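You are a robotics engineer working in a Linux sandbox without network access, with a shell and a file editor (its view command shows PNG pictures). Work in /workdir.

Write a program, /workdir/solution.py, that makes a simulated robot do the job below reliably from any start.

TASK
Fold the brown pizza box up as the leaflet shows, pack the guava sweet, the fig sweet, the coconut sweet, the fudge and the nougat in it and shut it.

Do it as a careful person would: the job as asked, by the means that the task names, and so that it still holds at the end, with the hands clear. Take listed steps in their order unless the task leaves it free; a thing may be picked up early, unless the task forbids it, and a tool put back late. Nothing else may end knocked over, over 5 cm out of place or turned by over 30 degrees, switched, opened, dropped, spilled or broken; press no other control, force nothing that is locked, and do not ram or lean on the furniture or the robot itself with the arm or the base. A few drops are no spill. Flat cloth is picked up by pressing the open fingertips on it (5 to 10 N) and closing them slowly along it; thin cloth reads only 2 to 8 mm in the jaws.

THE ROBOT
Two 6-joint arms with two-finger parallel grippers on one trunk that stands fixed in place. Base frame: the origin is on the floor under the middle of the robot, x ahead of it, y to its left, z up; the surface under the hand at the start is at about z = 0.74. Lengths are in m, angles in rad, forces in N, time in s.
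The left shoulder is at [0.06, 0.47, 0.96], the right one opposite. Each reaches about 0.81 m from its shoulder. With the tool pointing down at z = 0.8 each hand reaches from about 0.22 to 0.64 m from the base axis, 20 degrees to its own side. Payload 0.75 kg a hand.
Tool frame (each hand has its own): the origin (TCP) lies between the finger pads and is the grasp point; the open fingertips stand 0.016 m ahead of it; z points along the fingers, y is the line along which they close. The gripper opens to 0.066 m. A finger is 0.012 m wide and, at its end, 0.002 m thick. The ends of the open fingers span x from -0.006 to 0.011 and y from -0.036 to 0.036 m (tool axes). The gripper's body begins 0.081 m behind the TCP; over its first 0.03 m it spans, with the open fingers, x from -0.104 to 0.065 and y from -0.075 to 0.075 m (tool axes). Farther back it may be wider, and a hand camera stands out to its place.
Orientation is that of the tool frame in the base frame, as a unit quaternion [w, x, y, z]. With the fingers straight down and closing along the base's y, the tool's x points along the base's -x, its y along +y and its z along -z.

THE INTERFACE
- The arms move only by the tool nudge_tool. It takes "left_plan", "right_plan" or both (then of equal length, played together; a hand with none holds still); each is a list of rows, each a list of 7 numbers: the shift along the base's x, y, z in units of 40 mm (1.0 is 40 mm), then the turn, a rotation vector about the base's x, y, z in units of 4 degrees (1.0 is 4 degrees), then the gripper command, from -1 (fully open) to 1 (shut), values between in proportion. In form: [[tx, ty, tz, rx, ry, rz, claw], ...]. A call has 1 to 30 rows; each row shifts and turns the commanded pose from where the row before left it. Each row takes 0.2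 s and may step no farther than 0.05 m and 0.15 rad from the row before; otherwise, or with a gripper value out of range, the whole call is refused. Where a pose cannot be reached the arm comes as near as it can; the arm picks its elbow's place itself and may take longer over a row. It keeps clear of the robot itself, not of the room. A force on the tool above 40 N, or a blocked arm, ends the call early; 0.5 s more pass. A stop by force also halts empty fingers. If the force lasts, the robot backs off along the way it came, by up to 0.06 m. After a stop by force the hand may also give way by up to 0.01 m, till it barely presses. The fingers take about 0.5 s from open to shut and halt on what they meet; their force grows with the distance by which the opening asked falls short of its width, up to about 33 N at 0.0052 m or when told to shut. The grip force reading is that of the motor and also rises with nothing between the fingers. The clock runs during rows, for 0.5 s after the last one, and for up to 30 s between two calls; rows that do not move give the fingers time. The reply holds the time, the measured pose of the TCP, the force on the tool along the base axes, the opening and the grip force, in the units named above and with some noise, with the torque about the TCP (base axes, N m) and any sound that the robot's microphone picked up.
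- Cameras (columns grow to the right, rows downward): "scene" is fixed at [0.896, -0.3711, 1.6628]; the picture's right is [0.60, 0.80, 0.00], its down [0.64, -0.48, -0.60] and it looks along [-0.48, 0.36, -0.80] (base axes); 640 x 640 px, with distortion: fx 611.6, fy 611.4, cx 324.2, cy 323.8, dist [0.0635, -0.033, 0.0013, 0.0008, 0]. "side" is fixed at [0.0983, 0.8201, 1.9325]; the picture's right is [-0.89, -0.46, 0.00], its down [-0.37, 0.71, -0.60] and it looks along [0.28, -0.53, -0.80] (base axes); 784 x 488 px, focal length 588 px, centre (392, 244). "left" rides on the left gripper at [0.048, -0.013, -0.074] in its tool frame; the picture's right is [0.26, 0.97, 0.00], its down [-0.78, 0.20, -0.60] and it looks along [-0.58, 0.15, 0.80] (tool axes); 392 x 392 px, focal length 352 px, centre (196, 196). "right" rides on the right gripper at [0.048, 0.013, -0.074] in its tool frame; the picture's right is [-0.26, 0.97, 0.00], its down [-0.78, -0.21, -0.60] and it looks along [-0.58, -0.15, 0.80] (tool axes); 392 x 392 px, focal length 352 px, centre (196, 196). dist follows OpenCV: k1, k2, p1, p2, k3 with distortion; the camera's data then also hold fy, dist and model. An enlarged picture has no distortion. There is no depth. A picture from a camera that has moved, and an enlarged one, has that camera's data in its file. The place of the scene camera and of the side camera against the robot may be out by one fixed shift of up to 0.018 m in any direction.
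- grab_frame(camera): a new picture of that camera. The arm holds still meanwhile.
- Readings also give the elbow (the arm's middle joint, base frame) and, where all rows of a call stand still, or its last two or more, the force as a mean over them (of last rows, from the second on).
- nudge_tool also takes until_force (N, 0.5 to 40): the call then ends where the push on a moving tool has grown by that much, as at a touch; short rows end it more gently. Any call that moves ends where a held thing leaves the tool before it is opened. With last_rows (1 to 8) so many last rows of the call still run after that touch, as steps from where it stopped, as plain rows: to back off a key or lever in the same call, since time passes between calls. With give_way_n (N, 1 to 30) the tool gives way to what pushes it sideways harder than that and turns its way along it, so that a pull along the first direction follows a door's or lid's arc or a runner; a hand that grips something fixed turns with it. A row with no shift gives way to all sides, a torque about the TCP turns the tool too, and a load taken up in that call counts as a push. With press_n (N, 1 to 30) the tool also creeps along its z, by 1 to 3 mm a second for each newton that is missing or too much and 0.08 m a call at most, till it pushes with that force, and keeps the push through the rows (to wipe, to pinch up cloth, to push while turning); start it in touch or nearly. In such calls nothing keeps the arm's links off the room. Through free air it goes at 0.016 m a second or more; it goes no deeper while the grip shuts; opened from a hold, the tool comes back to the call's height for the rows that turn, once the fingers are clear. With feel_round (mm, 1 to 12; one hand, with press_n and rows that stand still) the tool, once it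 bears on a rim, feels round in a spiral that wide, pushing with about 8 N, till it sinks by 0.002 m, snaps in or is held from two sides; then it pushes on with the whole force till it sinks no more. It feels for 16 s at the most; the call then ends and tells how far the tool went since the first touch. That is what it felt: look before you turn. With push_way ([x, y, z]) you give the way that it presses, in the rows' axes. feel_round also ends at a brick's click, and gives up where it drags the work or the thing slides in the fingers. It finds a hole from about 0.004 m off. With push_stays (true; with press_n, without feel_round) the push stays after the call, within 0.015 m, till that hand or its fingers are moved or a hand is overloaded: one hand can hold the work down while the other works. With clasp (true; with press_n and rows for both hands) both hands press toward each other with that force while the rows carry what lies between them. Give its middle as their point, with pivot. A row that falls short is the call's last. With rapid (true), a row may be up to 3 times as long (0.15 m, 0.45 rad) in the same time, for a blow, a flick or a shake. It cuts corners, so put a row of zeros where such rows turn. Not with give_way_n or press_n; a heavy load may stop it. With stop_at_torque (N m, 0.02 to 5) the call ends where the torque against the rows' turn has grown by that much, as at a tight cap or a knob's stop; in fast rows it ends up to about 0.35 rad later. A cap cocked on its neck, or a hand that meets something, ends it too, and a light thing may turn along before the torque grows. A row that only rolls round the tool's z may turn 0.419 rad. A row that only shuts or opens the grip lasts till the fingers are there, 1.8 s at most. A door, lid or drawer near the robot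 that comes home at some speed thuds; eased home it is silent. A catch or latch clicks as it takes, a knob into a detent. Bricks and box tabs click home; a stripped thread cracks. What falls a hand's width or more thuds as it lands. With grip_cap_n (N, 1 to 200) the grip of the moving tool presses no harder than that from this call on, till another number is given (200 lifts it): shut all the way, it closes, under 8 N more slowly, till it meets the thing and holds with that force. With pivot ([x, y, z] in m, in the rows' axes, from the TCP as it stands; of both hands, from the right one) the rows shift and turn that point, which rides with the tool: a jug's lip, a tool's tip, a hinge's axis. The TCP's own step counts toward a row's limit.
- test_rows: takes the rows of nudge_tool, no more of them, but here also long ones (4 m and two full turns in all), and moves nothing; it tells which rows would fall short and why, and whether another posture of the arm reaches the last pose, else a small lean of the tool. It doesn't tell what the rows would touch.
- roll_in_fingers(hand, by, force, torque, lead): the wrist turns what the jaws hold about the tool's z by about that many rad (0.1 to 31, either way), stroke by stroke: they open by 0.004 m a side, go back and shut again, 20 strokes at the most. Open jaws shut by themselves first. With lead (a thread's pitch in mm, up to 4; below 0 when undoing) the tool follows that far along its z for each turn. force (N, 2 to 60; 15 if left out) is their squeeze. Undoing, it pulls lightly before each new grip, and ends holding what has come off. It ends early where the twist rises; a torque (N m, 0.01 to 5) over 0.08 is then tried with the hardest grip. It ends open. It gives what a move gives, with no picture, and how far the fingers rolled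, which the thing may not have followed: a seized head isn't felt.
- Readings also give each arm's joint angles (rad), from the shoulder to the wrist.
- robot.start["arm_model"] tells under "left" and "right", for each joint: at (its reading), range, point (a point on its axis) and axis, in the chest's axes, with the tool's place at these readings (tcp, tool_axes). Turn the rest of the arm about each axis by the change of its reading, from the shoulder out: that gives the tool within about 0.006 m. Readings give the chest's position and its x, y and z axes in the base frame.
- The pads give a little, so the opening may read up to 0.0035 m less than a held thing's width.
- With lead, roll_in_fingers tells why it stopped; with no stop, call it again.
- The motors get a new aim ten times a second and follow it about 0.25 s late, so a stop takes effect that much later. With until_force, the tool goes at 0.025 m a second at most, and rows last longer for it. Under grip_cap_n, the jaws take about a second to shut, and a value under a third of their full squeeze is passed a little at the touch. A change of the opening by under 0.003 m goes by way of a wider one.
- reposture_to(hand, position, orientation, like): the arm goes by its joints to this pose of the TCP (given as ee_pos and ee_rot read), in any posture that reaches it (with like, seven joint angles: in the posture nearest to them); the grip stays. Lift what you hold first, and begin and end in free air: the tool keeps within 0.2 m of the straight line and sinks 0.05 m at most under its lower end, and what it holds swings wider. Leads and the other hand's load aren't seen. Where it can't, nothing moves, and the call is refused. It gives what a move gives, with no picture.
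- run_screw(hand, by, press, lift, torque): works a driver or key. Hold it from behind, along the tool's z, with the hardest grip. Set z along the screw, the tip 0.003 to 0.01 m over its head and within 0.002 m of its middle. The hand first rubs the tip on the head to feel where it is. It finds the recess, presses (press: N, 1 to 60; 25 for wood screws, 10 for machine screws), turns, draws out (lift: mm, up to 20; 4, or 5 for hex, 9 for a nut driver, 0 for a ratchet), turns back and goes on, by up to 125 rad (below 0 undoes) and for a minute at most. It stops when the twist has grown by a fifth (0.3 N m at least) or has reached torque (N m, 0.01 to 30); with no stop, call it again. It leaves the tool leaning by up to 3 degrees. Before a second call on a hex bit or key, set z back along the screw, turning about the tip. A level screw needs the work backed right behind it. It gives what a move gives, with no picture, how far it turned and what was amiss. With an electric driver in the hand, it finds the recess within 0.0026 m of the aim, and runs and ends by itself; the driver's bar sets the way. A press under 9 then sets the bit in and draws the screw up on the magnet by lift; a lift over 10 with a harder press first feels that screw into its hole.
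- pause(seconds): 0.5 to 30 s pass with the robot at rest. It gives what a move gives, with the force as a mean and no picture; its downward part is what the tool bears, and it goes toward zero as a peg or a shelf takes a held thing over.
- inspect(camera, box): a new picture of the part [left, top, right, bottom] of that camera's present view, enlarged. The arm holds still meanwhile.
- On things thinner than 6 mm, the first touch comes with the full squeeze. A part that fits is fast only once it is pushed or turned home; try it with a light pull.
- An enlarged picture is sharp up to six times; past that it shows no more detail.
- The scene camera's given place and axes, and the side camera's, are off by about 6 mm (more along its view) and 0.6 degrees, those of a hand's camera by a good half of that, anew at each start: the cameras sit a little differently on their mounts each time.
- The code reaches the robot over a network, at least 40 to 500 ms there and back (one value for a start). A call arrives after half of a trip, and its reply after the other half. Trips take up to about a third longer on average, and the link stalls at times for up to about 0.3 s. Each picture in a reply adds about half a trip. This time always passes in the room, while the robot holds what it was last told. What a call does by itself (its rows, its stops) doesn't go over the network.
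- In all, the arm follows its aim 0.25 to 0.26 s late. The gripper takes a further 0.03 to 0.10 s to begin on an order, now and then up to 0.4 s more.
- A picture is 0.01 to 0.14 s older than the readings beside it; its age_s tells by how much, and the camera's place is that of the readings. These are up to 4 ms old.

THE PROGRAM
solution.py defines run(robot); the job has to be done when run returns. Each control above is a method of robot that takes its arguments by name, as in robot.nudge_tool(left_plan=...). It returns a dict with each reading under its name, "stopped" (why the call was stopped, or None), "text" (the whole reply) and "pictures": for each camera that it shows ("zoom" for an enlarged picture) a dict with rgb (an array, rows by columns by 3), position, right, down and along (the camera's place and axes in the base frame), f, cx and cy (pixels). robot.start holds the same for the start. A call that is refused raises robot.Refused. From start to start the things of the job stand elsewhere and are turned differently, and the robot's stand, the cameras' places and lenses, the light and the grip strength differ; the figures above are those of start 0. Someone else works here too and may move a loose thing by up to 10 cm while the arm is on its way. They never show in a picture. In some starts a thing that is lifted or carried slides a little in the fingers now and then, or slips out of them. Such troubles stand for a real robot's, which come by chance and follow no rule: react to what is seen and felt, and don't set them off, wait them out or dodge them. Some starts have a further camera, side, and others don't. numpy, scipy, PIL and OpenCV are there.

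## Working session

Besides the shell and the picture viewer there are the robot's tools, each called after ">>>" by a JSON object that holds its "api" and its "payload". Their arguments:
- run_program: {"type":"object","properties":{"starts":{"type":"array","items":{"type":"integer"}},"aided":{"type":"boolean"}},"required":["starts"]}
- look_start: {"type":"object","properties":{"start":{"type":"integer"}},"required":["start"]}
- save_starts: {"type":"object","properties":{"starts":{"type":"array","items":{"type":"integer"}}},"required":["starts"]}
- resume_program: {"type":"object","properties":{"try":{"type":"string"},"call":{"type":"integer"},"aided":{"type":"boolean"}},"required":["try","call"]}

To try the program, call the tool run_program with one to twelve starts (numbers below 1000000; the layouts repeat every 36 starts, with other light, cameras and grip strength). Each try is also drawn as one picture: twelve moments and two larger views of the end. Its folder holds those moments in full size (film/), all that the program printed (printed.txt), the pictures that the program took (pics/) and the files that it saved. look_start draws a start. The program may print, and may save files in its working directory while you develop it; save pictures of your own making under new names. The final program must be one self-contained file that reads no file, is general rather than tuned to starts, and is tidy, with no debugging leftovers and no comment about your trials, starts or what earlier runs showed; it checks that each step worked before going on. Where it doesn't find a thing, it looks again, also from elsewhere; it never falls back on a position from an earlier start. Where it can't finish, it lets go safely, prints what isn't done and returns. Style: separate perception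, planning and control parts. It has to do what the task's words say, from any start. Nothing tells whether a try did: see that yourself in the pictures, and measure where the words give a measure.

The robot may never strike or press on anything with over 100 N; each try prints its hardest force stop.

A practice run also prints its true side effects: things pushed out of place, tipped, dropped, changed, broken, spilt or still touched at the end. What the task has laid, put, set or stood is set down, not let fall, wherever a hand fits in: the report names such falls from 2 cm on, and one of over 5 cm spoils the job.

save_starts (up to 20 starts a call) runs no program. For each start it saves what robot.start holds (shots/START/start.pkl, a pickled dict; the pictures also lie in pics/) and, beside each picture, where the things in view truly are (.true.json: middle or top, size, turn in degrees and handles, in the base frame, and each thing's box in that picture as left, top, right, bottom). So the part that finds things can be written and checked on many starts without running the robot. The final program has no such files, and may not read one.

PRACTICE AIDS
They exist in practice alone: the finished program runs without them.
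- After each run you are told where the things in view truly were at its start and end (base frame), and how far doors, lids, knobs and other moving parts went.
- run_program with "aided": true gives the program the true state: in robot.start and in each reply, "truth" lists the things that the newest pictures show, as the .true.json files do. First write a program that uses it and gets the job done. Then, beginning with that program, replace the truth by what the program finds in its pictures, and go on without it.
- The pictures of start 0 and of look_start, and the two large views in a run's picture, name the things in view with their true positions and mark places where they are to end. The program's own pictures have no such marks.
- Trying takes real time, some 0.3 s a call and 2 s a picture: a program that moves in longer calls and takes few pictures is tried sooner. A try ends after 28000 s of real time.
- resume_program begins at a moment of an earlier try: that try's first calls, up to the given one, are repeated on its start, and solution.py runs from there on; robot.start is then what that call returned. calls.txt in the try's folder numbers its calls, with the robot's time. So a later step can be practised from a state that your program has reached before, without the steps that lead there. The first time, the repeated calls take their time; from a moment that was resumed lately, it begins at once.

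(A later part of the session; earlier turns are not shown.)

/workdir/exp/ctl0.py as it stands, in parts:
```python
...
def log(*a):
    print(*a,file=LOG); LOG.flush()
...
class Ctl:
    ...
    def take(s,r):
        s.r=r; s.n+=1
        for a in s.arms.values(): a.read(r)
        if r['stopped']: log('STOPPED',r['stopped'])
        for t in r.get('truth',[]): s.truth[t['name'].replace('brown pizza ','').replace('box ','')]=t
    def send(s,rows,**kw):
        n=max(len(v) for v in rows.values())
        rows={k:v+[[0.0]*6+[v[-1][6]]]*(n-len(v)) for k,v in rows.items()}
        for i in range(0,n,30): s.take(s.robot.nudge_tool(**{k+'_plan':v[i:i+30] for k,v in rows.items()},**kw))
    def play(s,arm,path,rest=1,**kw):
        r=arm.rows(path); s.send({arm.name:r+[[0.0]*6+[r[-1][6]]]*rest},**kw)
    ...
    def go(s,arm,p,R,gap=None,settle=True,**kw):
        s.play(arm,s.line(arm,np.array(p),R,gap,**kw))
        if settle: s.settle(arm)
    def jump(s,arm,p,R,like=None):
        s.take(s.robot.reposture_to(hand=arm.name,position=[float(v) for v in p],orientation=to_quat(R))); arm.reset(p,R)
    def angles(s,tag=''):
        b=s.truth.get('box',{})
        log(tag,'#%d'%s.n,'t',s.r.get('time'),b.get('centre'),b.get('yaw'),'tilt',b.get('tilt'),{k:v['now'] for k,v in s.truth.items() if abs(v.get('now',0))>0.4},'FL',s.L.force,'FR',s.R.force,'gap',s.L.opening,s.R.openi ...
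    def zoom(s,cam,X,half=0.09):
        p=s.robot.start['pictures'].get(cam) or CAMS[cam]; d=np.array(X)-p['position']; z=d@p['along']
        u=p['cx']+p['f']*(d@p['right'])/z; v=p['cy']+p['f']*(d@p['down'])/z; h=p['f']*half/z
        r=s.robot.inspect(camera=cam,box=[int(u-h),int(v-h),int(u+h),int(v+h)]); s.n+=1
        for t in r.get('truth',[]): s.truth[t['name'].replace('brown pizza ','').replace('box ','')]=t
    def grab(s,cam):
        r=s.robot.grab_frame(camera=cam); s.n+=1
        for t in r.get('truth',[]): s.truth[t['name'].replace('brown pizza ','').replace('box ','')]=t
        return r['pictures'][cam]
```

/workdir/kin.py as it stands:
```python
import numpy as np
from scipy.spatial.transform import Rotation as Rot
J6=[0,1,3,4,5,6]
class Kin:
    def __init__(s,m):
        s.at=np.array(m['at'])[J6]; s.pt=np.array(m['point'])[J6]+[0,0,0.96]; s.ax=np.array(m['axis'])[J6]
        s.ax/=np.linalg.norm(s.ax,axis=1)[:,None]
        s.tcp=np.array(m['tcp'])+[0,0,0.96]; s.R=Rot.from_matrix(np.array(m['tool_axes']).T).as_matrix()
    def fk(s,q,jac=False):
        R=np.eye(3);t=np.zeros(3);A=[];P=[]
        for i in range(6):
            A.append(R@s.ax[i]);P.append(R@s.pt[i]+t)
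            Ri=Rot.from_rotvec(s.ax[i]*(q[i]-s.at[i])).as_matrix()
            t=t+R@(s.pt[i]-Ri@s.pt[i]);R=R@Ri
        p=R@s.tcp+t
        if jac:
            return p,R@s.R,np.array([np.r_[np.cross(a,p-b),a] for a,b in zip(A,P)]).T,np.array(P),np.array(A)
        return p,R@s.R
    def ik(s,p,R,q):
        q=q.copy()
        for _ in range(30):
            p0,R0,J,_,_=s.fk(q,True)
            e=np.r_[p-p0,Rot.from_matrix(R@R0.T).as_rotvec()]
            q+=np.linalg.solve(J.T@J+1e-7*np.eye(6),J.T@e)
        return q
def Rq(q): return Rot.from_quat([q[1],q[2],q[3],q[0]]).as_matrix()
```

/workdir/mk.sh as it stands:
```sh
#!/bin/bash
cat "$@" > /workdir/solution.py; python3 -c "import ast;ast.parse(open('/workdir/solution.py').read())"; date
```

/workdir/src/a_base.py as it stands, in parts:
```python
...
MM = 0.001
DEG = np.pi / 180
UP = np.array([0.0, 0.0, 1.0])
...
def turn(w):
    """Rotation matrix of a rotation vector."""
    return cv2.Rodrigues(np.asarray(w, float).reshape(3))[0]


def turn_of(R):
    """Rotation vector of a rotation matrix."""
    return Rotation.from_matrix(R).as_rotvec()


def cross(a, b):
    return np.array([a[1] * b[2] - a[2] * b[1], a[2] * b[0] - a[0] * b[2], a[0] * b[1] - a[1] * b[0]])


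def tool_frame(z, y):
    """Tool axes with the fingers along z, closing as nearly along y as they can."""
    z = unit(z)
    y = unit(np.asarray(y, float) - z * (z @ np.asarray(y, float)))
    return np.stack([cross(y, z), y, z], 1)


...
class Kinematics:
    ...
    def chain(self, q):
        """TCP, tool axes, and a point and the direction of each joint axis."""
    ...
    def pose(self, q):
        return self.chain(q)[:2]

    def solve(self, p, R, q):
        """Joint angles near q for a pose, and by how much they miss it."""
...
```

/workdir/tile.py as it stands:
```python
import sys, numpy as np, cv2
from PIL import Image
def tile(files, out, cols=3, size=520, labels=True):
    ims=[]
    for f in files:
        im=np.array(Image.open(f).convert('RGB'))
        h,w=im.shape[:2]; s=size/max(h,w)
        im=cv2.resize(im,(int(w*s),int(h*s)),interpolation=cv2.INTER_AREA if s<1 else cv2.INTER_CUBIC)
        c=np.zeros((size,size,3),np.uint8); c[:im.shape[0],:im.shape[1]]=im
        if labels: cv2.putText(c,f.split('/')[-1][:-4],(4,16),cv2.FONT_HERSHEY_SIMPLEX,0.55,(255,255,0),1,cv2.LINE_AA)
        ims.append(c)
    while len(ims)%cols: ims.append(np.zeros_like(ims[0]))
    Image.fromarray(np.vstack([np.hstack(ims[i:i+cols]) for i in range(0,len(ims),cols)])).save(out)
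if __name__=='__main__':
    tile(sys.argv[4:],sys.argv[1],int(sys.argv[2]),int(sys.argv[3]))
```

View /workdir/v/a.png

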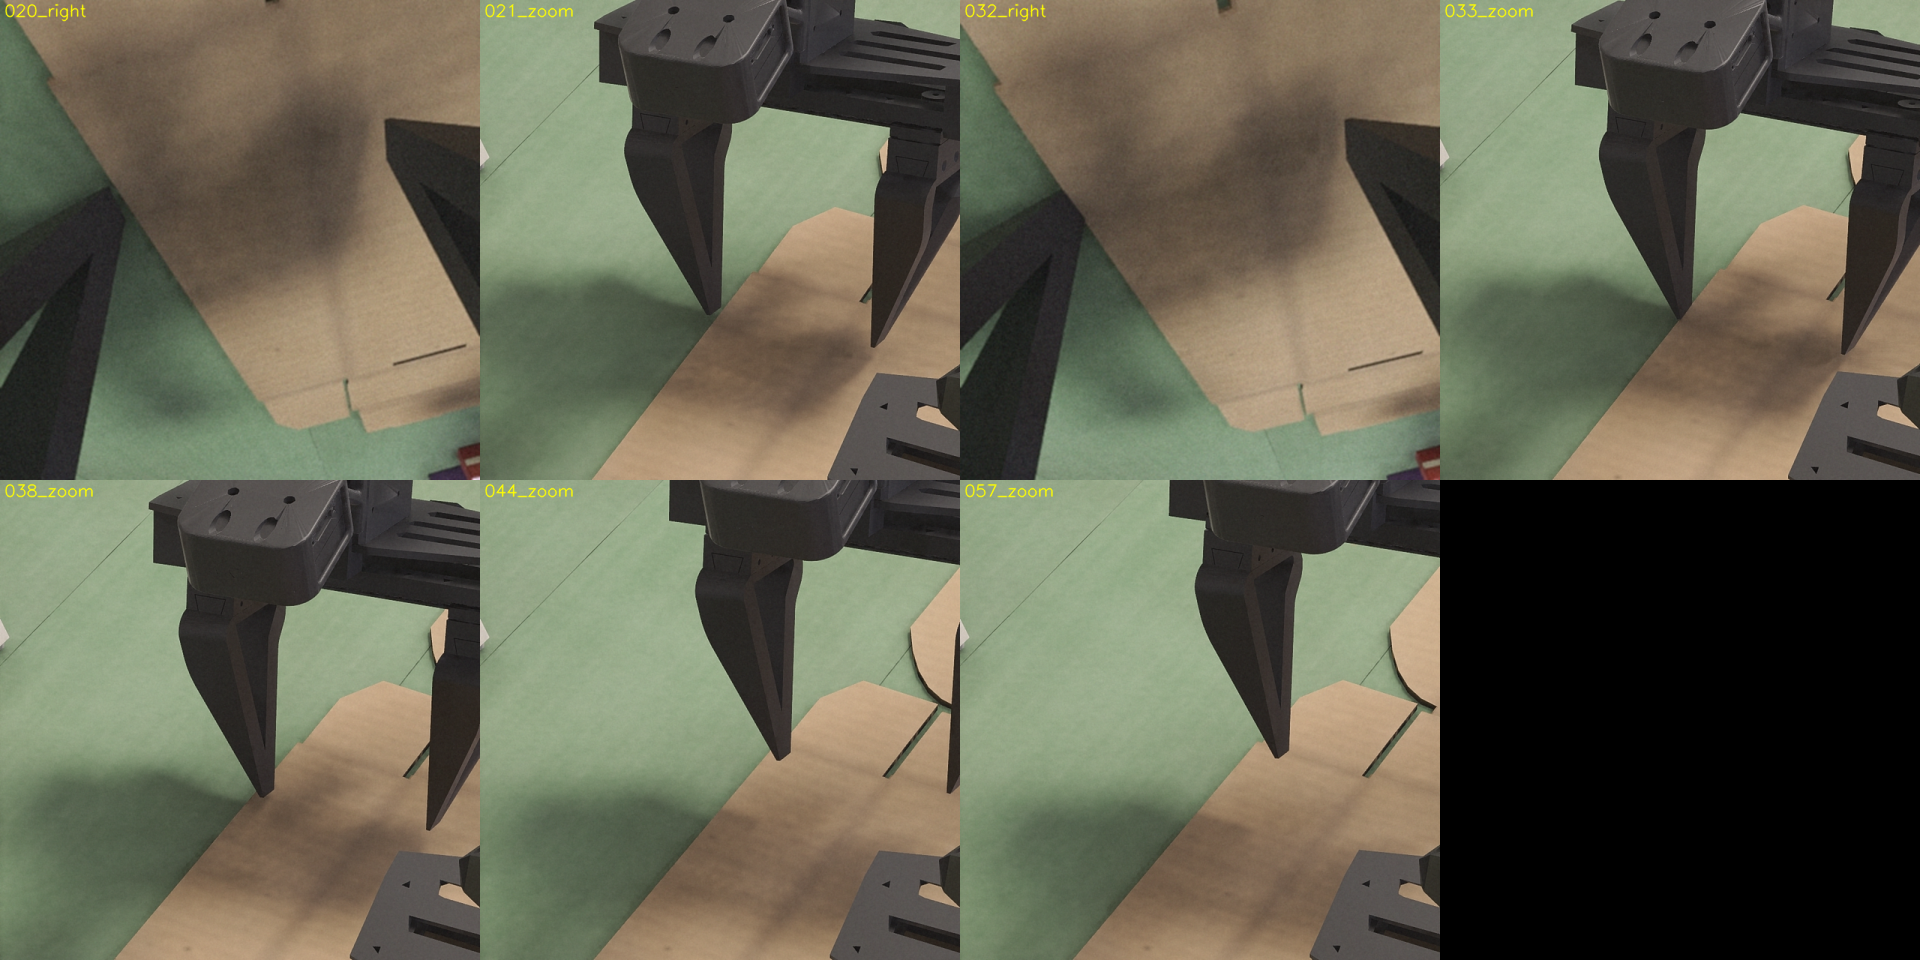

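```bash
cd /workdir; cat > an4.py <<'EOF'
from kin import *
import pickle
np.set_printoptions(precision=2,suppress=True,linewidth=200)
for run in ('005_start30','005_start21'):
  D=pickle.load(open(f'runs/{run}/log.pkl','rb'))
  for hand in ('right',):
    K=Kin(D['start']['arm_model'][hand]); rows=[]
    for e in D['log']:
        if e['hand']!=hand: continue
        r=e['r'];q=np.array(r[hand+'_joint angles'])[J6]; p,R,J,P,A=K.fk(q,True)
        qm=K.ik(np.array(r[hand+'_ee_pos']),Rq(r[hand+'_ee_rot']),q)
        qc=K.ik(e['p'],e['R'],q)
        com=[P[2]*0.5+P[1]*0.5,(P[2]+P[4])/2,P[4]*0.45+p*0.55-0.01*R[:,0]]; m=[0.8,1.0,1.0]
        g=np.array([sum(mm*9.8*np.cross(cc-P[j],[0,0,-1])@A[j] for mm,cc,k in zip(m,com,(1,2,5)) if k>=j) for j in range(6)])
        tau=J.T@np.r_[r[hand+'_mean force'],r[hand+'_ft_torque']]
        if abs(q[4])>0.3: rows.append(np.r_[qm-qc,tau,g])
    rows=np.array(rows)
    for j in range(6):
        X=np.c_[np.ones(len(rows)),rows[:,j],rows[:,12+j]]
        c=np.linalg.lstsq(X,rows[:,6+j],rcond=None)[0]
        print('  joint',j,c,'res',np.std(rows[:,6+j]-X@c).round(2),'tau pct',np.percentile(rows[:,6+j],[5,25,50,75,95]))
EOF
python3 an4.py
```

```text
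  joint 0 [ 0.09 12.59  0.  ] res 0.34 tau pct [-0.54 -0.14  0.09  0.27  0.59]
  joint 1 [-0.14  6.51  0.04] res 0.58 tau pct [-0.92 -0.04  0.25  0.5   1.09]
  joint 2 [ -1.27 203.1    0.01] res 0.74 tau pct [-2.08 -1.68  0.1   2.07  2.45]
  joint 3 [-0.03  4.05  0.07] res 0.16 tau pct [-0.32 -0.15 -0.01  0.1   0.2 ]
  joint 4 [ -0.16 -55.2    0.67] res 0.97 tau pct [-1.27 -0.87 -0.15  1.03  1.44]
  joint 5 [ 0.01 -0.13 -0.1 ] res 0.04 tau pct [-0.06 -0.02  0.01  0.03  0.06]
  joint 0 [0.06 2.63 0.  ] res 0.29 tau pct [-0.44 -0.14  0.07  0.28  0.55]
  joint 1 [ 0.08 11.53 -0.01] res 0.46 tau pct [-0.72  0.09  0.22  0.39  1.36]
  joint 2 [ -2.88 120.87   0.59] res 1.05 tau pct [-1.81 -1.35  0.54  1.65  1.93]
  joint 3 [-0.03  0.76  0.08] res 0.12 tau pct [-0.23 -0.12 -0.03  0.03  0.19]
  joint 4 [ -0.1  -26.13   0.51] res 0.83 tau pct [-1.1  -0.77  0.02  0.82  1.18]
  joint 5 [-0.    0.07 -0.2 ] res 0.03 tau pct [-0.05 -0.02  0.    0.01  0.04]
```

```bash
cd /workdir; cat > an4.py <<'EOF'
from kin import *
import pickle
np.set_printoptions(precision=2,suppress=True,linewidth=200)
for run in ('005_start30','005_start21'):
  D=pickle.load(open(f'runs/{run}/log.pkl','rb'))
  for hand in ('right',):
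    K=Kin(D['start']['arm_model'][hand]); data=[]
    for e in D['log']:
        if e['hand']!=hand: continue
        r=e['r'];q=np.array(r[hand+'_joint angles'])[J6]; p,R,J,P,A=K.fk(q,True)
        qm=K.ik(np.array(r[hand+'_ee_pos']),Rq(r[hand+'_ee_rot']),q)
        qc=K.ik(e['p'],e['R'],q)
        com=[P[2]*0.5+P[1]*0.5,(P[2]+P[4])/2,P[4]*0.45+p*0.55-0.01*R[:,0]]; m=[0.8,1.0,1.0]
        g=np.array([sum(mm*9.8*np.cross(cc-P[j],[0,0,-1])@A[j] for mm,cc,k in zip(m,com,(1,2,5)) if k>=j) for j in range(6)])
        if abs(q[4])>0.3: data.append((J,qm-qc,g,np.array(r[hand+'_mean force']),np.array(r[hand+'_ft_torque'])))
    for name in ('pinv3','first3','full6'):
        X=[];Y=[]
        for J,dq,g,F,T in data:
            if name=='pinv3': M=np.linalg.pinv(J[:3].T)
            elif name=='first3': M=np.c_[np.linalg.inv(J[:3,:3].T),np.zeros((3,3))]
            else: M=np.linalg.inv(J.T)[:3]
            X.append(np.c_[M*dq,(M*g)[:,1:3],M[:,:3]]);Y.append(F)
        X=np.vstack(X);Y=np.concatenate(Y);c=np.linalg.lstsq(X,Y,rcond=None)[0]
        print(run,name,c,'res',np.std(Y-X@c).round(2),'of',Y.std().round(2))
EOF
python3 an4.py
```

```text
005_start30 pinv3 [  30.78   44.53  238.97  107.89   93.36 -300.84   -0.08   -0.19    0.13   -0.07   -0.64] res 1.52 of 3.5
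005_start30 first3 [ 14.07  37.95 135.17  -0.     0.     0.    -0.08   0.07   0.1    0.07  -1.05] res 1.61 of 3.5
005_start30 full6 [35.77 60.54 95.7  -1.08 -7.13 -5.   -0.16 -0.07  0.01  0.28 -0.26] res 0.99 of 3.5
005_start21 pinv3 [  19.15   54.29  132.17   52.19   54.59 3524.94   -0.17    0.56    0.02    0.35   -2.75] res 1.93 of 3.1
005_start21 first3 [ 9.19 51.65 57.91 -0.    0.    0.   -0.16  0.5   0.04  0.43 -2.13] res 1.9 of 3.1
005_start21 full6 [ 23.85  68.43  39.86 -14.6    0.67  -0.69  -0.24   0.26  -0.     0.67  -1.11] res 1.43 of 3.1
```

```bash
cd /workdir; cat > exp/e2.py <<'EOF'
def ident(robot):
    c=Ctl(robot); a=c.R
    R0=tool_frame([0,0,-1],[0,1,0]); p0=np.array([0.36,-0.15,0.85])
    c.jump(a,p0,R0); q0=a.kin.solve(p0,R0,a.q)[0]
    def cmd(q,rest=1):
        p,R=a.kin.pose(q); d=p-a.cmd[0]; w=turn_of(R@a.cmd[1].T); a.cmd=(p,R)
        n=int(max(np.linalg.norm(d)/0.04,np.linalg.norm(w)/0.14))+1
        c.send({'right':[[float(v) for v in np.r_[d/n/0.04,w/n/(4*DEG),1]]]*n+[[0.]*6+[1.]]*rest})
    def rep(tag,q):
        J=a.kin.chain(a.q); Jv=np.cross(J[3],J[0]-J[2])
        log(tag,c.r['time'],'q-cmd',(a.q-q)*1000,'F',np.array(c.r['right_ft_force']),'tau',np.round(Jv@c.r['right_ft_force']+J[3]@c.r['right_ft_torque'],2).tolist())
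    for sg in (1,-1,1):
        q=q0+sg*np.array([1,1,1,1,1,1])*0.06*np.array([1,1,-1,1,1,1])
        cmd(q,0); rep('step%d'%sg,q)
        for t in (0.5,0.5,1,2,4,8):
            c.take(robot.pause(seconds=t)); rep('   ',q)
    for k in range(1,12):
        qq=q-k*0.005*np.array([1,1,-1,1,1,1]); cmd(qq); rep('small',qq)
    # contact
    Rt=R0
    for z in (0.80,0.775,0.77,0.765,0.76,0.755,0.75,0.745,0.74):
        q=a.kin.solve(np.array([0.36,-0.15,z]),Rt,a.q)[0]; cmd(q,2); rep('press %.3f %s'%(z,a.pose()[0]*1000),q)
    for d in ((0.005,0),(0.01,0),(0.02,0),(0,0),(-0.01,0),(-0.02,0),(0,0),(0,0.01),(0,0.02),(0,0),(0,-0.01),(0,-0.02)):
        q=a.kin.solve(np.array([0.36+d[0],-0.15+d[1],0.74]),Rt,a.q)[0]; cmd(q,2); rep('side %s %s'%(d,a.pose()[0]*1000),q)
def run(robot):
    if robot.start['truth'][0]['centre'][0]>0.36: return ident(robot)
    c=Ctl(robot); L,R=c.L,c.R
    L.offset=np.array([-15.,19.1,-22.8,-10.5,69.9,-48.9])*MM
    B=turn(UP*-178.4*DEG); O=np.array([0.34,0.019,0.74])
    W=lambda x,y,z: O+B@np.array([x,y,z])*MM
    c.jump(R,np.array([0.3,-0.4,1.0]),tool_frame([0,0,-1],[0,1,0]))
    # tool +y = box -x (outer finger is +y); blob toward box +y
    def at(x,z,roll,gap=0.066,cmdgap=None):
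        Rt=turn(B@np.array([0,1,0])*roll*DEG)@tool_frame([0,0,-1],B@[-1,0,0])
        return (W(x,-50,z)-Rt@[0,-gap/2,0.016],Rt,gap if cmdgap is None else cmdgap)
    def rep(tag):
        p,Rt=L.pose(); g=L.opening/2
        log(tag,'inner',B.T@(p+Rt@[0,-g,0.016]-O)*1000,'outer',B.T@(p+Rt@[0,g,0.016]-O)*1000,'grip',c.r['left_finger_force']); c.angles('      ')
    Z=lambda: c.zoom('scene',W(-115,-50,20),0.07)
    c.go(L,*at(-79,50,-3)); c.go(L,*at(-79,9,-3)); rep('above'); c.grab('left'); Z()
    for z in (3,0,-3):
        c.go(L,*at(-79,z,-3),settle=False); rep(z)
    Z(); c.grab('left')
    c.play(L,[at(-79,-3,-3,0.062,0.0)]*3,grip_cap_n=6); rep('squeeze'); Z(); c.grab('left')
    for roll in (2,6,10,15,20,25):
        g=min(L.opening,0.066)
        c.go(L,*at(-79,-3,roll,g,0.0),settle=False); rep('roll%d'%roll)
        if roll in (10,25): Z()
    c.grab('left')
    c.go(L,*at(-79,-3,25,g,0.066),settle=False); rep('open'); Z()
    c.take(robot.pause(seconds=3)); rep('wait')
EOF
./mk.sh src/a_base.py exp/ctl0.py exp/e2.py
```

```text
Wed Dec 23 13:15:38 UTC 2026
```

>>> {"api": "run_program", "payload": {"starts": [30,21], "aided": true}}

```text
start 30: the program ran to its end; ended at 31 s after 29 calls; force stops 0; side effects: sweets box left side is still touched; picture: runs/007_start30/film.png
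truly, at the start (base frame, m): brown pizza box middle [0.34, 0.019, 0.741], turned -178.0 degrees; guava sweet middle [0.309, 0.355, 0.753], turned -172.0 degrees; brown pizza box inside top [0.34, 0.017, 0.743], turned -178.0 degrees; fig sweet middle [0.333, 0.448, 0.754], turned -75.0 degrees; coconut sweet middle [0.545, 0.314, 0.751], turned -12.0 degrees; fudge middle [0.355, -0.457, 0.752], turned -75.0 degrees; nougat middle [0.451, -0.381, 0.752], turned -135.0 degrees; brown pizza box inner wall middle [0.335, 0.194, 0.741], turned to 0.0 degrees (shut 90.0, open 0.0); brown pizza box wall top middle [0.336, 0.167, 0.741], turned to -0.0 degrees (shut 90.0, open 0.0); brown pizza box front wall middle [0.337, 0.14, 0.741], turned to -0.0 degrees (shut 90.0, open 0.0); brown pizza box left front ear middle [0.452, 0.144, 0.741], turned to -0.0 degrees (shut 90.0, open 0.0); brown pizza box back wall middle [0.343, -0.102, 0.741], turned to -0.0 degrees (shut 90.0, open 0.0); brown pizza box lid middle [0.346, -0.217, 0.741], turned to 0.0 degrees (shut 90.0, open 0.0); brown pizza box right back ear middle [0.228, -0.104, 0.741], turned to 0.0 degrees (shut 90.0, open 0.0); brown pizza box right lid wing middle [0.241, -0.223, 0.741], turned to 0.0 degrees (shut 90.0, open 0.0); brown pizza box right front ear middle [0.221, 0.138, 0.741], turned to -0.0 degrees (shut 90.0, open 0.0)
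truly, at the end (base frame, m): brown pizza box middle [0.309, 0.008, 0.742], turned -173.0 degrees; guava sweet middle [0.309, 0.355, 0.753], turned -172.0 degrees; brown pizza box inside top [0.309, 0.006, 0.743], turned -173.0 degrees; fig sweet middle [0.333, 0.448, 0.754], turned -75.0 degrees; coconut sweet middle [0.545, 0.314, 0.751], turned -12.0 degrees; fudge middle [0.355, -0.457, 0.752], turned -75.0 degrees; nougat middle [0.451, -0.381, 0.752], turned -135.0 degrees; brown pizza box left side middle [0.424, 0.021, 0.741], turned to 0.0 degrees (shut 90.0, open 0.0); brown pizza box left front ear middle [0.41, 0.143, 0.742], turned to 0.3 degrees (shut 90.0, open 0.0); brown pizza box front wall middle [0.295, 0.128, 0.742], turned to 0.1 degrees (shut 90.0, open 0.0); brown pizza box wall top middle [0.292, 0.155, 0.742], turned to -0.0 degrees (shut 90.0, open 0.0); brown pizza box left back ear middle [0.438, -0.098, 0.742], turned to 0.0 degrees (shut 90.0, open 0.0); brown pizza box inner wall middle [0.289, 0.182, 0.742], turned to -0.0 degrees (shut 90.0, open 0.0); brown pizza box back wall middle [0.323, -0.112, 0.742], turned to 0.0 degrees (shut 90.0, open 0.0); brown pizza box right side middle [0.194, -0.006, 0.742], turned to -0.0 degrees (shut 90.0, open 0.0); brown pizza box right front ear middle [0.18, 0.116, 0.742], turned to 0.0 degrees (shut 90.0, open 0.0)
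truly, parts that move: brown pizza box inner wall turns from 90 (shut) to 0 (open) degrees: 0 at the start, 0 to 0 on the way, -0 at the end; brown pizza box wall top turns from 90 (shut) to 0 (open) degrees: -0 at the start, -0 to -0 on the way, -0 at the end; brown pizza box front wall turns from 90 (shut) to 0 (open) degrees: -0 at the start, -0 to 0.1 on the way, 0.1 at the end; brown pizza box left front ear turns from 90 (shut) to 0 (open) degrees: -0 at the start, -0 to 0.3 on the way, 0.3 at the end; brown pizza box back wall turns from 90 (shut) to 0 (open) degrees: -0 at the start, -0 to -0 on the way, 0 at the end; brown pizza box lid turns from 90 (shut) to 0 (open) degrees: 0 at the start, 0 to 0 on the way, 0 at the end; brown pizza box right back ear turns from 90 (shut) to 0 (open) degrees: 0 at the start, 0 to 0 on the way, 0 at the end; brown pizza box right lid wing turns from 90 (shut) to 0 (open) degrees: 0 at the start, 0 to 0 on the way, 0 at the end

start 21: the program ran to its end; ended at 98 s after 54 calls; force stops 1, the hardest at 40 N; side effects: sweets box lid is still touched; picture: runs/007_start21/film.png
truly, at the start (base frame, m): brown pizza box middle [0.378, 0.045, 0.741], turned 177.0 degrees; guava sweet middle [0.395, 0.319, 0.753], turned 160.0 degrees; brown pizza box inside top [0.378, 0.043, 0.743], turned 177.0 degrees; fig sweet middle [0.641, 0.31, 0.754], turned 119.0 degrees; coconut sweet middle [0.6, 0.223, 0.751], turned 162.0 degrees; fudge middle [0.325, -0.486, 0.752], turned -142.0 degrees; nougat middle [0.581, -0.479, 0.752], turned 166.0 degrees; brown pizza box lid middle [0.366, -0.191, 0.741], turned to 0.0 degrees (shut 90.0, open 0.0); brown pizza box left lid wing middle [0.471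, -0.2, 0.741], turned to 0.0 degrees (shut 90.0, open 0.0); brown pizza box back wall middle [0.372, -0.076, 0.741], turned to -0.0 degrees (shut 90.0, open 0.0); brown pizza box right lid wing middle [0.26, -0.189, 0.741], turned to 0.0 degrees (shut 90.0, open 0.0); brown pizza box lid flap middle [0.36, -0.302, 0.741], turned to 0.0 degrees (shut 90.0, open 0.0); brown pizza box left back ear middle [0.487, -0.081, 0.741], turned to 0.0 degrees (shut 90.0, open 0.0); brown pizza box right front ear middle [0.268, 0.173, 0.741], turned to -0.0 degrees (shut 90.0, open 0.0); brown pizza box right back ear middle [0.256, -0.07, 0.741], turned to 0.0 degrees (shut 90.0, open 0.0); brown pizza box front wall middle [0.384, 0.165, 0.741], turned to -0.0 degrees (shut 90.0, open 0.0)
truly, at the end (base frame, m): brown pizza box middle [0.364, 0.028, 0.741], turned 175.0 degrees; guava sweet middle [0.395, 0.319, 0.753], turned 160.0 degrees; brown pizza box inside top [0.363, 0.027, 0.743], turned 175.0 degrees; fig sweet middle [0.641, 0.31, 0.754], turned 119.0 degrees; coconut sweet middle [0.6, 0.223, 0.751], turned 162.0 degrees; fudge middle [0.325, -0.486, 0.752], turned -142.0 degrees; nougat middle [0.581, -0.479, 0.752], turned 166.0 degrees; brown pizza box lid middle [0.343, -0.207, 0.741], turned to 0.0 degrees (shut 90.0, open 0.0); brown pizza box back wall middle [0.353, -0.092, 0.741], turned to -0.0 degrees (shut 90.0, open 0.0); brown pizza box left lid wing middle [0.448, -0.219, 0.742], turned to 0.2 degrees (shut 90.0, open 0.0); brown pizza box left back ear middle [0.468, -0.101, 0.742], turned to 0.0 degrees (shut 90.0, open 0.0); brown pizza box right lid wing middle [0.237, -0.201, 0.742], turned to 0.3 degrees (shut 90.0, open 0.0); brown pizza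 box right back ear middle [0.238, -0.081, 0.742], turned to 0.0 degrees (shut 90.0, open 0.0); brown pizza box lid flap middle [0.333, -0.317, 0.742], turned to 0.2 degrees (shut 90.0, open 0.0); brown pizza box left side middle [0.479, 0.018, 0.742], turned to 0.0 degrees (shut 90.0, open 0.0); brown pizza box right side middle [0.248, 0.039, 0.742], turned to 0.0 degrees (shut 90.0, open 0.0)
truly, parts that move: brown pizza box lid turns from 90 (shut) to 0 (open) degrees: 0 at the start, 0 to 0.1 on the way, 0 at the end; brown pizza box left lid wing turns from 90 (shut) to 0 (open) degrees: 0 at the start, 0 to 0.2 on the way, 0.2 at the end; brown pizza box back wall turns from 90 (shut) to 0 (open) degrees: -0 at the start, -0.1 to -0 on the way, -0 at the end; brown pizza box right lid wing turns from 90 (shut) to 0 (open) degrees: 0 at the start, 0 to 0.3 on the way, 0.3 at the end; brown pizza box lid flap turns from 90 (shut) to 0 (open) degrees: 0 at the start, 0 to 0.2 on the way, 0.2 at the end; brown pizza box left back ear turns from 90 (shut) to 0 (open) degrees: 0 at the start, 0 to 0 on the way, 0 at the end; brown pizza box right front ear turns from 90 (shut) to 0 (open) degrees: -0 at the start, -0 to -0 on the way, -0 at the end; brown pizza box right back ear turns from 90 (shut) to 0 (open) degrees: 0 at the start, 0 to 0 on the way, 0 at the end
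```

```bash
cd /workdir; cat runs/007_start21/log.txt; d=runs/007_start30; grep -v settle $d/log.txt | cut -c1-220; python3 tile.py v/a.png 5 380 $(ls $d/pics/*.png | tail -n +5)
```

```text
step1 2.6 q-cmd [ -0.    4.9  18.8  -2.9 -11.5  -3.1] F [-3.9 -5.2  0.1] tau [-0.06, 0.59, 2.12, -0.14, 1.1, -0.03]
    3.6 q-cmd [  0.1   5.3  17.6  -2.9 -10.7  -2.9] F [-3.2 -5.6  1.1] tau [-0.37, 0.13, 1.83, -0.26, 1.08, -0.06]
    4.7 q-cmd [  0.2   5.5  17.2  -2.9 -10.6  -2.8] F [-2.5 -3.6  1.1] tau [-0.05, -0.13, 1.11, -0.15, 0.68, -0.08]
    6.2 q-cmd [ -0.2   5.1  17.6  -1.5 -12.   -4. ] F [-2.7 -4.1  1. ] tau [-0.17, 0.02, 1.35, -0.15, 0.82, -0.03]
    8.8 q-cmd [ -0.3   6.1  16.3  -1.5 -11.6  -4. ] F [-2.5 -3.4  1.1] tau [-0.06, -0.1, 1.1, -0.09, 0.7, -0.02]
    13.3 q-cmd [ 1.4  8.6 12.6 -4.3 -7.5 -0.7] F [-1.8 -3.3  0.9] tau [-0.24, 0.02, 1.05, -0.18, 0.68, -0.04]
    21.9 q-cmd [ 1.1  9.7 12.3 -1.1 -8.5 -2.7] F [-0.9 -1.6  0.7] tau [-0.11, -0.13, 0.43, -0.1, 0.31, -0.01]
step-1 22.9 q-cmd [-0.4 49.2 -3.4  7.4  0.4  1.2] F [ 4.8  4.7 -1.4] tau [0.06, -0.02, -1.93, 0.05, -1.16, 0.04]
    23.9 q-cmd [-1.3 48.6 -2.5  5.7 -1.6  1.4] F [ 4.6  5.4 -1.8] tau [0.36, 0.17, -1.9, 0.14, -1.17, 0.03]
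    24.9 q-cmd [-1.4 48.3 -2.2  5.7 -1.4  1.2] F [ 3.9  4.3 -1.4] tau [0.17, 0.14, -1.54, 0.15, -0.92, 0.07]
    26.5 q-cmd [-1.2 46.8 -0.4  4.  -3.2  2.5] F [ 2.9  4.3 -2.1] tau [0.45, 0.49, -1.14, 0.25, -0.82, 0.08]
    29.1 q-cmd [-1.3 46.2 -0.2  4.  -2.8  2.3] F [ 3.4  2.7 -1.9] tau [-0.13, 0.46, -0.95, -0.04, -0.7, 0.0]
    33.6 q-cmd [-2.2 43.2  2.9  4.  -5.8  1.5] F [ 3.3  2.9 -1.2] tau [-0.1, 0.09, -1.22, 0.02, -0.78, 0.07]
    42.1 q-cmd [-2.3 39.7  4.6  4.1 -6.8  1.3] F [ 1.6  2.1 -1.2] tau [0.18, 0.27, -0.59, 0.09, -0.46, 0.03]
step1 43.1 q-cmd [ -1.7  11.6  12.9  -1.7 -16.6  -5.5] F [-3.8 -4.7  0.5] tau [0.05, 0.4, 1.9, -0.1, 1.05, -0.03]
    44.2 q-cmd [ -0.5  14.5   9.1   0.1 -14.4  -3.2] F [-3.7 -4.9  1. ] tau [-0.02, 0.15, 1.77, -0.14, 1.03, -0.05]
    45.2 q-cmd [ -0.4  14.9   7.9   0.  -13.6  -4.9] F [-3.5 -5.1  0.8] tau [-0.19, 0.27, 1.86, -0.17, 1.06, -0.01]
    46.8 q-cmd [ -0.1  15.4   7.1   0.  -13.3  -4.6] F [-3.  -4.3  0.9] tau [-0.1, 0.11, 1.5, -0.15, 0.88, -0.05]
    49.3 q-cmd [ -0.   15.8   5.1  -0.  -11.8  -4.4] F [-2.1 -3.5  0.4] tau [-0.22, 0.18, 1.2, -0.15, 0.64, -0.02]
    53.9 q-cmd [  0.6  16.9   3.7   0.  -11.4  -3.9] F [-1.6 -3.4  0.9] tau [-0.35, -0.02, 1.0, -0.25, 0.64, -0.03]
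    62.4 q-cmd [  0.8  18.6   2.6   1.8 -10.8  -4.5] F [-0.8 -1.5  0.6] tau [-0.09, -0.12, 0.38, -0.1, 0.26, -0.04]
small 63.4 q-cmd [ 2.9 23.2 -1.5 -1.3 -4.2  1.7] F [0.  0.9 0.2] tau [0.27, -0.09, -0.21, 0.13, -0.04, -0.02]
small 64.3 q-cmd [ 3.8 27.5 -4.8  3.5 -0.   4.7] F [2.3 3.1 0.8] tau [-0.01, -0.92, -1.65, 0.11, -0.83, 0.08]
small 65.3 q-cmd [ 3.7 34.  -3.   3.7  4.4  0.8] F [ 3.5  4.6 -0.7] tau [0.07, -0.29, -1.76, 0.14, -0.99, 0.02]
small 66.3 q-cmd [ 3.7 37.8 -3.5  5.1  6.5  2.5] F [ 3.6  4.7 -0.8] tau [0.07, -0.31, -1.83, 0.13, -1.06, 0.03]
small 67.2 q-cmd [ 0.3 41.9 -0.9  7.6  0.9  0.1] F [ 4.3  5.6 -1.8] tau [0.13, 0.01, -1.98, 0.14, -1.25, 0.01]
small 68.2 q-cmd [ 1.2 46.4 -6.   0.5  5.9 -0.7] F [ 5.5  5.9 -1.7] tau [-0.17, -0.15, -2.36, 0.03, -1.44, 0.03]
small 69.2 q-cmd [-0.9 44.1 -5.1  4.5  4.1 -0.3] F [ 5.1  5.7 -2.5] tau [-0.07, 0.29, -1.99, 0.04, -1.35, 0.03]
small 70.1 q-cmd [ 0.9 44.  -8.9 -0.9 10.6  3. ] F [ 4.1  4.7 -2.1] tau [-0.01, 0.24, -1.63, 0.04, -1.13, 0.03]
small 71.1 q-cmd [ -0.1  46.5 -12.4   3.6  13.8   4.3] F [ 3.7  4.2 -2.5] tau [0.04, 0.37, -1.43, 0.02, -1.13, -0.02]
small 72.0 q-cmd [  1.8  44.1 -10.7   2.6   9.9  -2.8] F [ 4.9  6.9 -2.8] tau [0.4, 0.34, -2.19, 0.24, -1.51, 0.04]
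small 73.0 q-cmd [  0.8  47.6 -11.4   5.8  13.6   1.1] F [ 4.5  5.9 -1.6] tau [0.25, -0.05, -2.1, 0.17, -1.29, 0.04]
press 0.800 [ 357.8 -151.6  795.8] 74.4 q-cmd [-0.2  6.2  6.5  4.  -4.3 -2.8] F [1.5 1.5 2.5] tau [-0.02, -1.25, -1.22, -0.03, -0.23, -0.01]
press 0.775 [ 358.2 -151.5  773.1] 75.5 q-cmd [-0.8  2.6  3.4  4.2  2.4 -3.6] F [0.6 0.3 2.6] tau [-0.09, -1.05, -0.62, -0.05, 0.08, -0.01]
press 0.770 [ 357.7 -151.8  768. ] 76.8 q-cmd [-0.4  1.6  6.   4.2  0.8 -3.3] F [0.1 0.8 2.9] tau [0.21, -1.18, -0.69, 0.05, 0.08, 0.0]
press 0.765 [ 358.  -151.7  762.2] 78.0 q-cmd [-0.7  4.2  4.6  4.3 -0.3 -3.7] F [-0.5  0.2  2.4] tau [0.24, -0.82, -0.24, 0.05, 0.24, -0.02]
press 0.760 [ 358.2 -151.5  760.6] 79.2 q-cmd [-0.8 -2.9  3.1  4.3  8.2 -3.7] F [-1.  -2.9  9.8] tau [-0.57, -3.42, -0.65, -0.15, 0.87, 0.02]
press 0.755 [ 358.6 -151.1  760.4] 80.3 q-cmd [ -0.8 -13.9   3.3   4.1  16.2  -5.6] F [-5.8 -6.1 17.8] tau [0.07, -5.67, 0.06, 0.01, 2.13, -0.04]
press 0.750 [ 359.5 -150.5  760.2] 81.5 q-cmd [ -1.2 -25.2   4.    3.9  21.1  -8. ] F [-9.1 -9.  24.6] tau [0.27, -7.68, 0.49, 0.11, 3.1, -0.06]
press 0.745 [ 360.8 -148.7  760.3] 82.7 q-cmd [  0.2 -36.6   3.6   1.5  23.1  -4.9] F [ -9.3 -10.6  30.4] tau [-0.13, -10.0, -0.26, -0.01, 3.33, -0.07]
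STOPPED stopped in row 3 (right hand): the force on the tool passed its limit at 40 N (the readings are from after the stop); the commanded pose is now the measured one
press 0.740 [ 362.4 -147.8  761. ] 83.8 q-cmd [ -2.3 -48.6   1.7   5.3  31.3 -10. ] F [-2.3 -2.2 -0.6] tau [0.08, 0.69, 1.22, 0.03, 0.42, -0.0]
side (0.005, 0) [ 367.9 -146.   763.7] 85.0 q-cmd [ -0.2 -53.   -0.9   5.3  32.6  -7.8] F [-4.2 -3.6  2.1] tau [0.27, -0.06, 1.56, 0.03, 0.89, -0.02]
side (0.01, 0) [ 371.9 -146.   764. ] 86.1 q-cmd [  1.4 -54.9   2.4   5.4  31.2  -8.3] F [-4.5 -4.1  0.6] tau [0.2, 0.69, 2.08, 0.02, 0.98, -0.02]
side (0.02, 0) [ 382.5 -146.4  764.4] 87.3 q-cmd [ -0.2 -54.6   1.8   5.8  31.7  -8.1] F [-5.2 -4.3  1.5] tau [0.31, 0.44, 2.15, 0.05, 1.14, -0.01]
side (0, 0) [ 367.2 -148.6  760.7] 88.4 q-cmd [-10.8 -40.8 -12.8   3.5  39.4 -15.2] F [6.8 3.5 3.9] tau [-1.13, -2.96, -3.59, -0.35, -1.24, 0.02]
side (-0.01, 0) [ 358.3 -149.1  760.6] 89.6 q-cmd [-13.7 -42.  -11.3   3.1  36.3 -15.9] F [6.9 2.7 4.5] tau [-1.37, -3.08, -3.5, -0.47, -1.13, -0.04]
side (-0.02, 0) [ 346.9 -149.1  760.8] 90.8 q-cmd [-11.  -43.8 -10.3   1.   41.3 -13.7] F [5.9 5.1 2.7] tau [-0.42, -2.48, -3.55, -0.15, -1.32, -0.01]
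side (0, 0) [ 362.1 -147.3  766.8] 91.9 q-cmd [ -0.3 -64.6   7.4   3.   34.5  -6.3] F [-4.2 -4.7  1.1] tau [-0.02, 0.55, 2.13, -0.07, 1.07, -0.04]
side (0, 0.01) [ 363.6 -138.4  765.6] 93.1 q-cmd [ -5.  -59.9   5.3   4.7  33.2 -14.2] F [-4.6 -5.6  1.9] tau [-0.16, 0.34, 2.27, -0.08, 1.23, -0.01]
side (0, 0.02) [ 363.6 -127.2  765. ] 94.2 q-cmd [ -3.2 -55.5   1.1   4.1  33.  -11.9] F [-4.9 -4.4  1.5] tau [0.37, 0.41, 2.08, 0.08, 1.12, -0.03]
side (0, 0) [ 360.  -143.2  760.7] 95.4 q-cmd [  7.7 -46.5  -1.1   8.9  26.2  -4.6] F [3.3 6.7 3.1] tau [0.86, -2.56, -3.36, 0.42, -1.2, 0.07]
side (0, -0.01) [ 360.4 -152.9  760.6] 96.6 q-cmd [  7.6 -46.1  -3.1   9.5  27.9  -5.2] F [3.3 7.  3.3] tau [1.04, -2.7, -3.53, 0.44, -1.27, 0.02]
side (0, -0.02) [ 361.7 -161.7  760.7] 97.7 q-cmd [  6.9 -45.1  -7.   12.3  26.7  -8. ] F [3.4 6.9 4.1] tau [0.98, -3.04, -3.72, 0.42, -1.29, 0.05]
above inner [-80.1 -50.4   8.8] outer [-146.   -50.2    5.6] grip 0.1
       #7 t 11.5 [0.34, 0.019, 0.741] -178.0 tilt 0 {} FL [ 5.3 -6.2 -1.7] FR [2.3 1.1 0.4] gap 0.066 0.066 
3 inner [-79.7 -51.1   1.5] outer [-145.6  -50.9   -1.6] grip 0.0
       #10 t 13.1 [0.34, 0.019, 0.741] -178.0 tilt 0 {} FL [-5.4  4.   1.1] FR [2.6 0.7 0.2] gap 0.066 0.066 
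0 inner [-79.5 -51.4  -0. ] outer [-145.3  -51.1   -3.2] grip 0.1
       #11 t 14.3 [0.34, 0.019, 0.741] -178.0 tilt 0 {} FL [-9.3 10.   4.4] FR [ 2.4  0.8 -0.3] gap 0.0658 0.066 
-3 inner [-80.4 -50.8  -0.3] outer [-145.7  -50.7   -3.4] grip 0.0
       #12 t 15.4 [0.34, 0.019, 0.741] -178.0 tilt 0 {} FL [-9.7  9.4  6.5] FR [ 1.8  1.4 -0.3] gap 0.0654 0.066 
squeeze inner [-87.  -49.2  -0.4] outer [-136.9  -49.    -2.6] grip 2.4
       #15 t 17.4 [0.341, 0.018, 0.741] -179.0 tilt 0 {} FL [ 5.4 -4.3  2.9] FR [2.1 1.  0.2] gap 0.05 0.066 
roll2 inner [-93.7 -48.9  -0.1] outer [-117.2  -48.8    0.9] grip 0.6
       #18 t 19.4 [0.334, 0.017, 0.742] -178.0 tilt 0 {} FL [ 6.8 -6.3  3.3] FR [ 2.4  0.2 -0.3] gap 0.0235 0.066 
roll6 inner [-90.8 -49.2  -0. ] outer [-96.7 -49.2   0.7] grip 0.0
       #19 t 20.5 [0.332, 0.017, 0.741] -177.0 tilt 0 {} FL [ 7.3 -7.1  2.5] FR [ 1.5  1.  -0.2] gap 0.0059 0.066 
roll10 inner [-86.5 -49.6   0.3] outer [-86.5 -49.6   0.3] grip 5.1
       #20 t 21.6 [0.328, 0.016, 0.741] -176.0 tilt 0 {} FL [ 7.2 -6.3  1.5] FR [2.2 0.3 0.5] gap 0.0 0.066 
roll15 inner [-83.5 -49.4   0.4] outer [-83.5 -49.4   0.4] grip 5.4
       #22 t 23.0 [0.327, 0.015, 0.741] -176.0 tilt 0 {} FL [ 7.5 -7.5  1.8] FR [ 1.4  0.6 -0.6] gap 0.0 0.066 
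roll20 inner [-83.7 -49.4   0.7] outer [-83.7 -49.4   0.7] grip 5.1
       #23 t 24.1 [0.327, 0.015, 0.741] -176.0 tilt 0 {} FL [ 4.9 -4.3  3.4] FR [ 2.3  0.3 -0.1] gap 0.0 0.066 
roll25 inner [-83.3 -49.2   0.9] outer [-83.3 -49.2   0.9] grip 5.6
       #24 t 25.1 [0.326, 0.015, 0.741] -176.0 tilt 0 {} FL [ 6.1 -7.9  2.3] FR [ 1.9  0.6 -0.1] gap 0.0 0.066 
open inner [-60.5 -45.8   1.1] outer [-117.9  -46.1   30.1] grip 0.1
       #27 t 27.1 [0.309, 0.008, 0.742] -173.0 tilt 0 {} FL [ 6.1 -3.   7.9] FR [ 1.7  0.7 -0.2] gap 0.0643 0.066 
wait inner [-60.4 -45.8   1.1] outer [-117.9  -46.2   30.2] grip 0.0
       #29 t 31.0 [0.309, 0.008, 0.742] -173.0 tilt 0 {} FL [ 5.8 -2.7  9.2] FR [ 1.6  0.8 -0.1] gap 0.0644 0.066 
```

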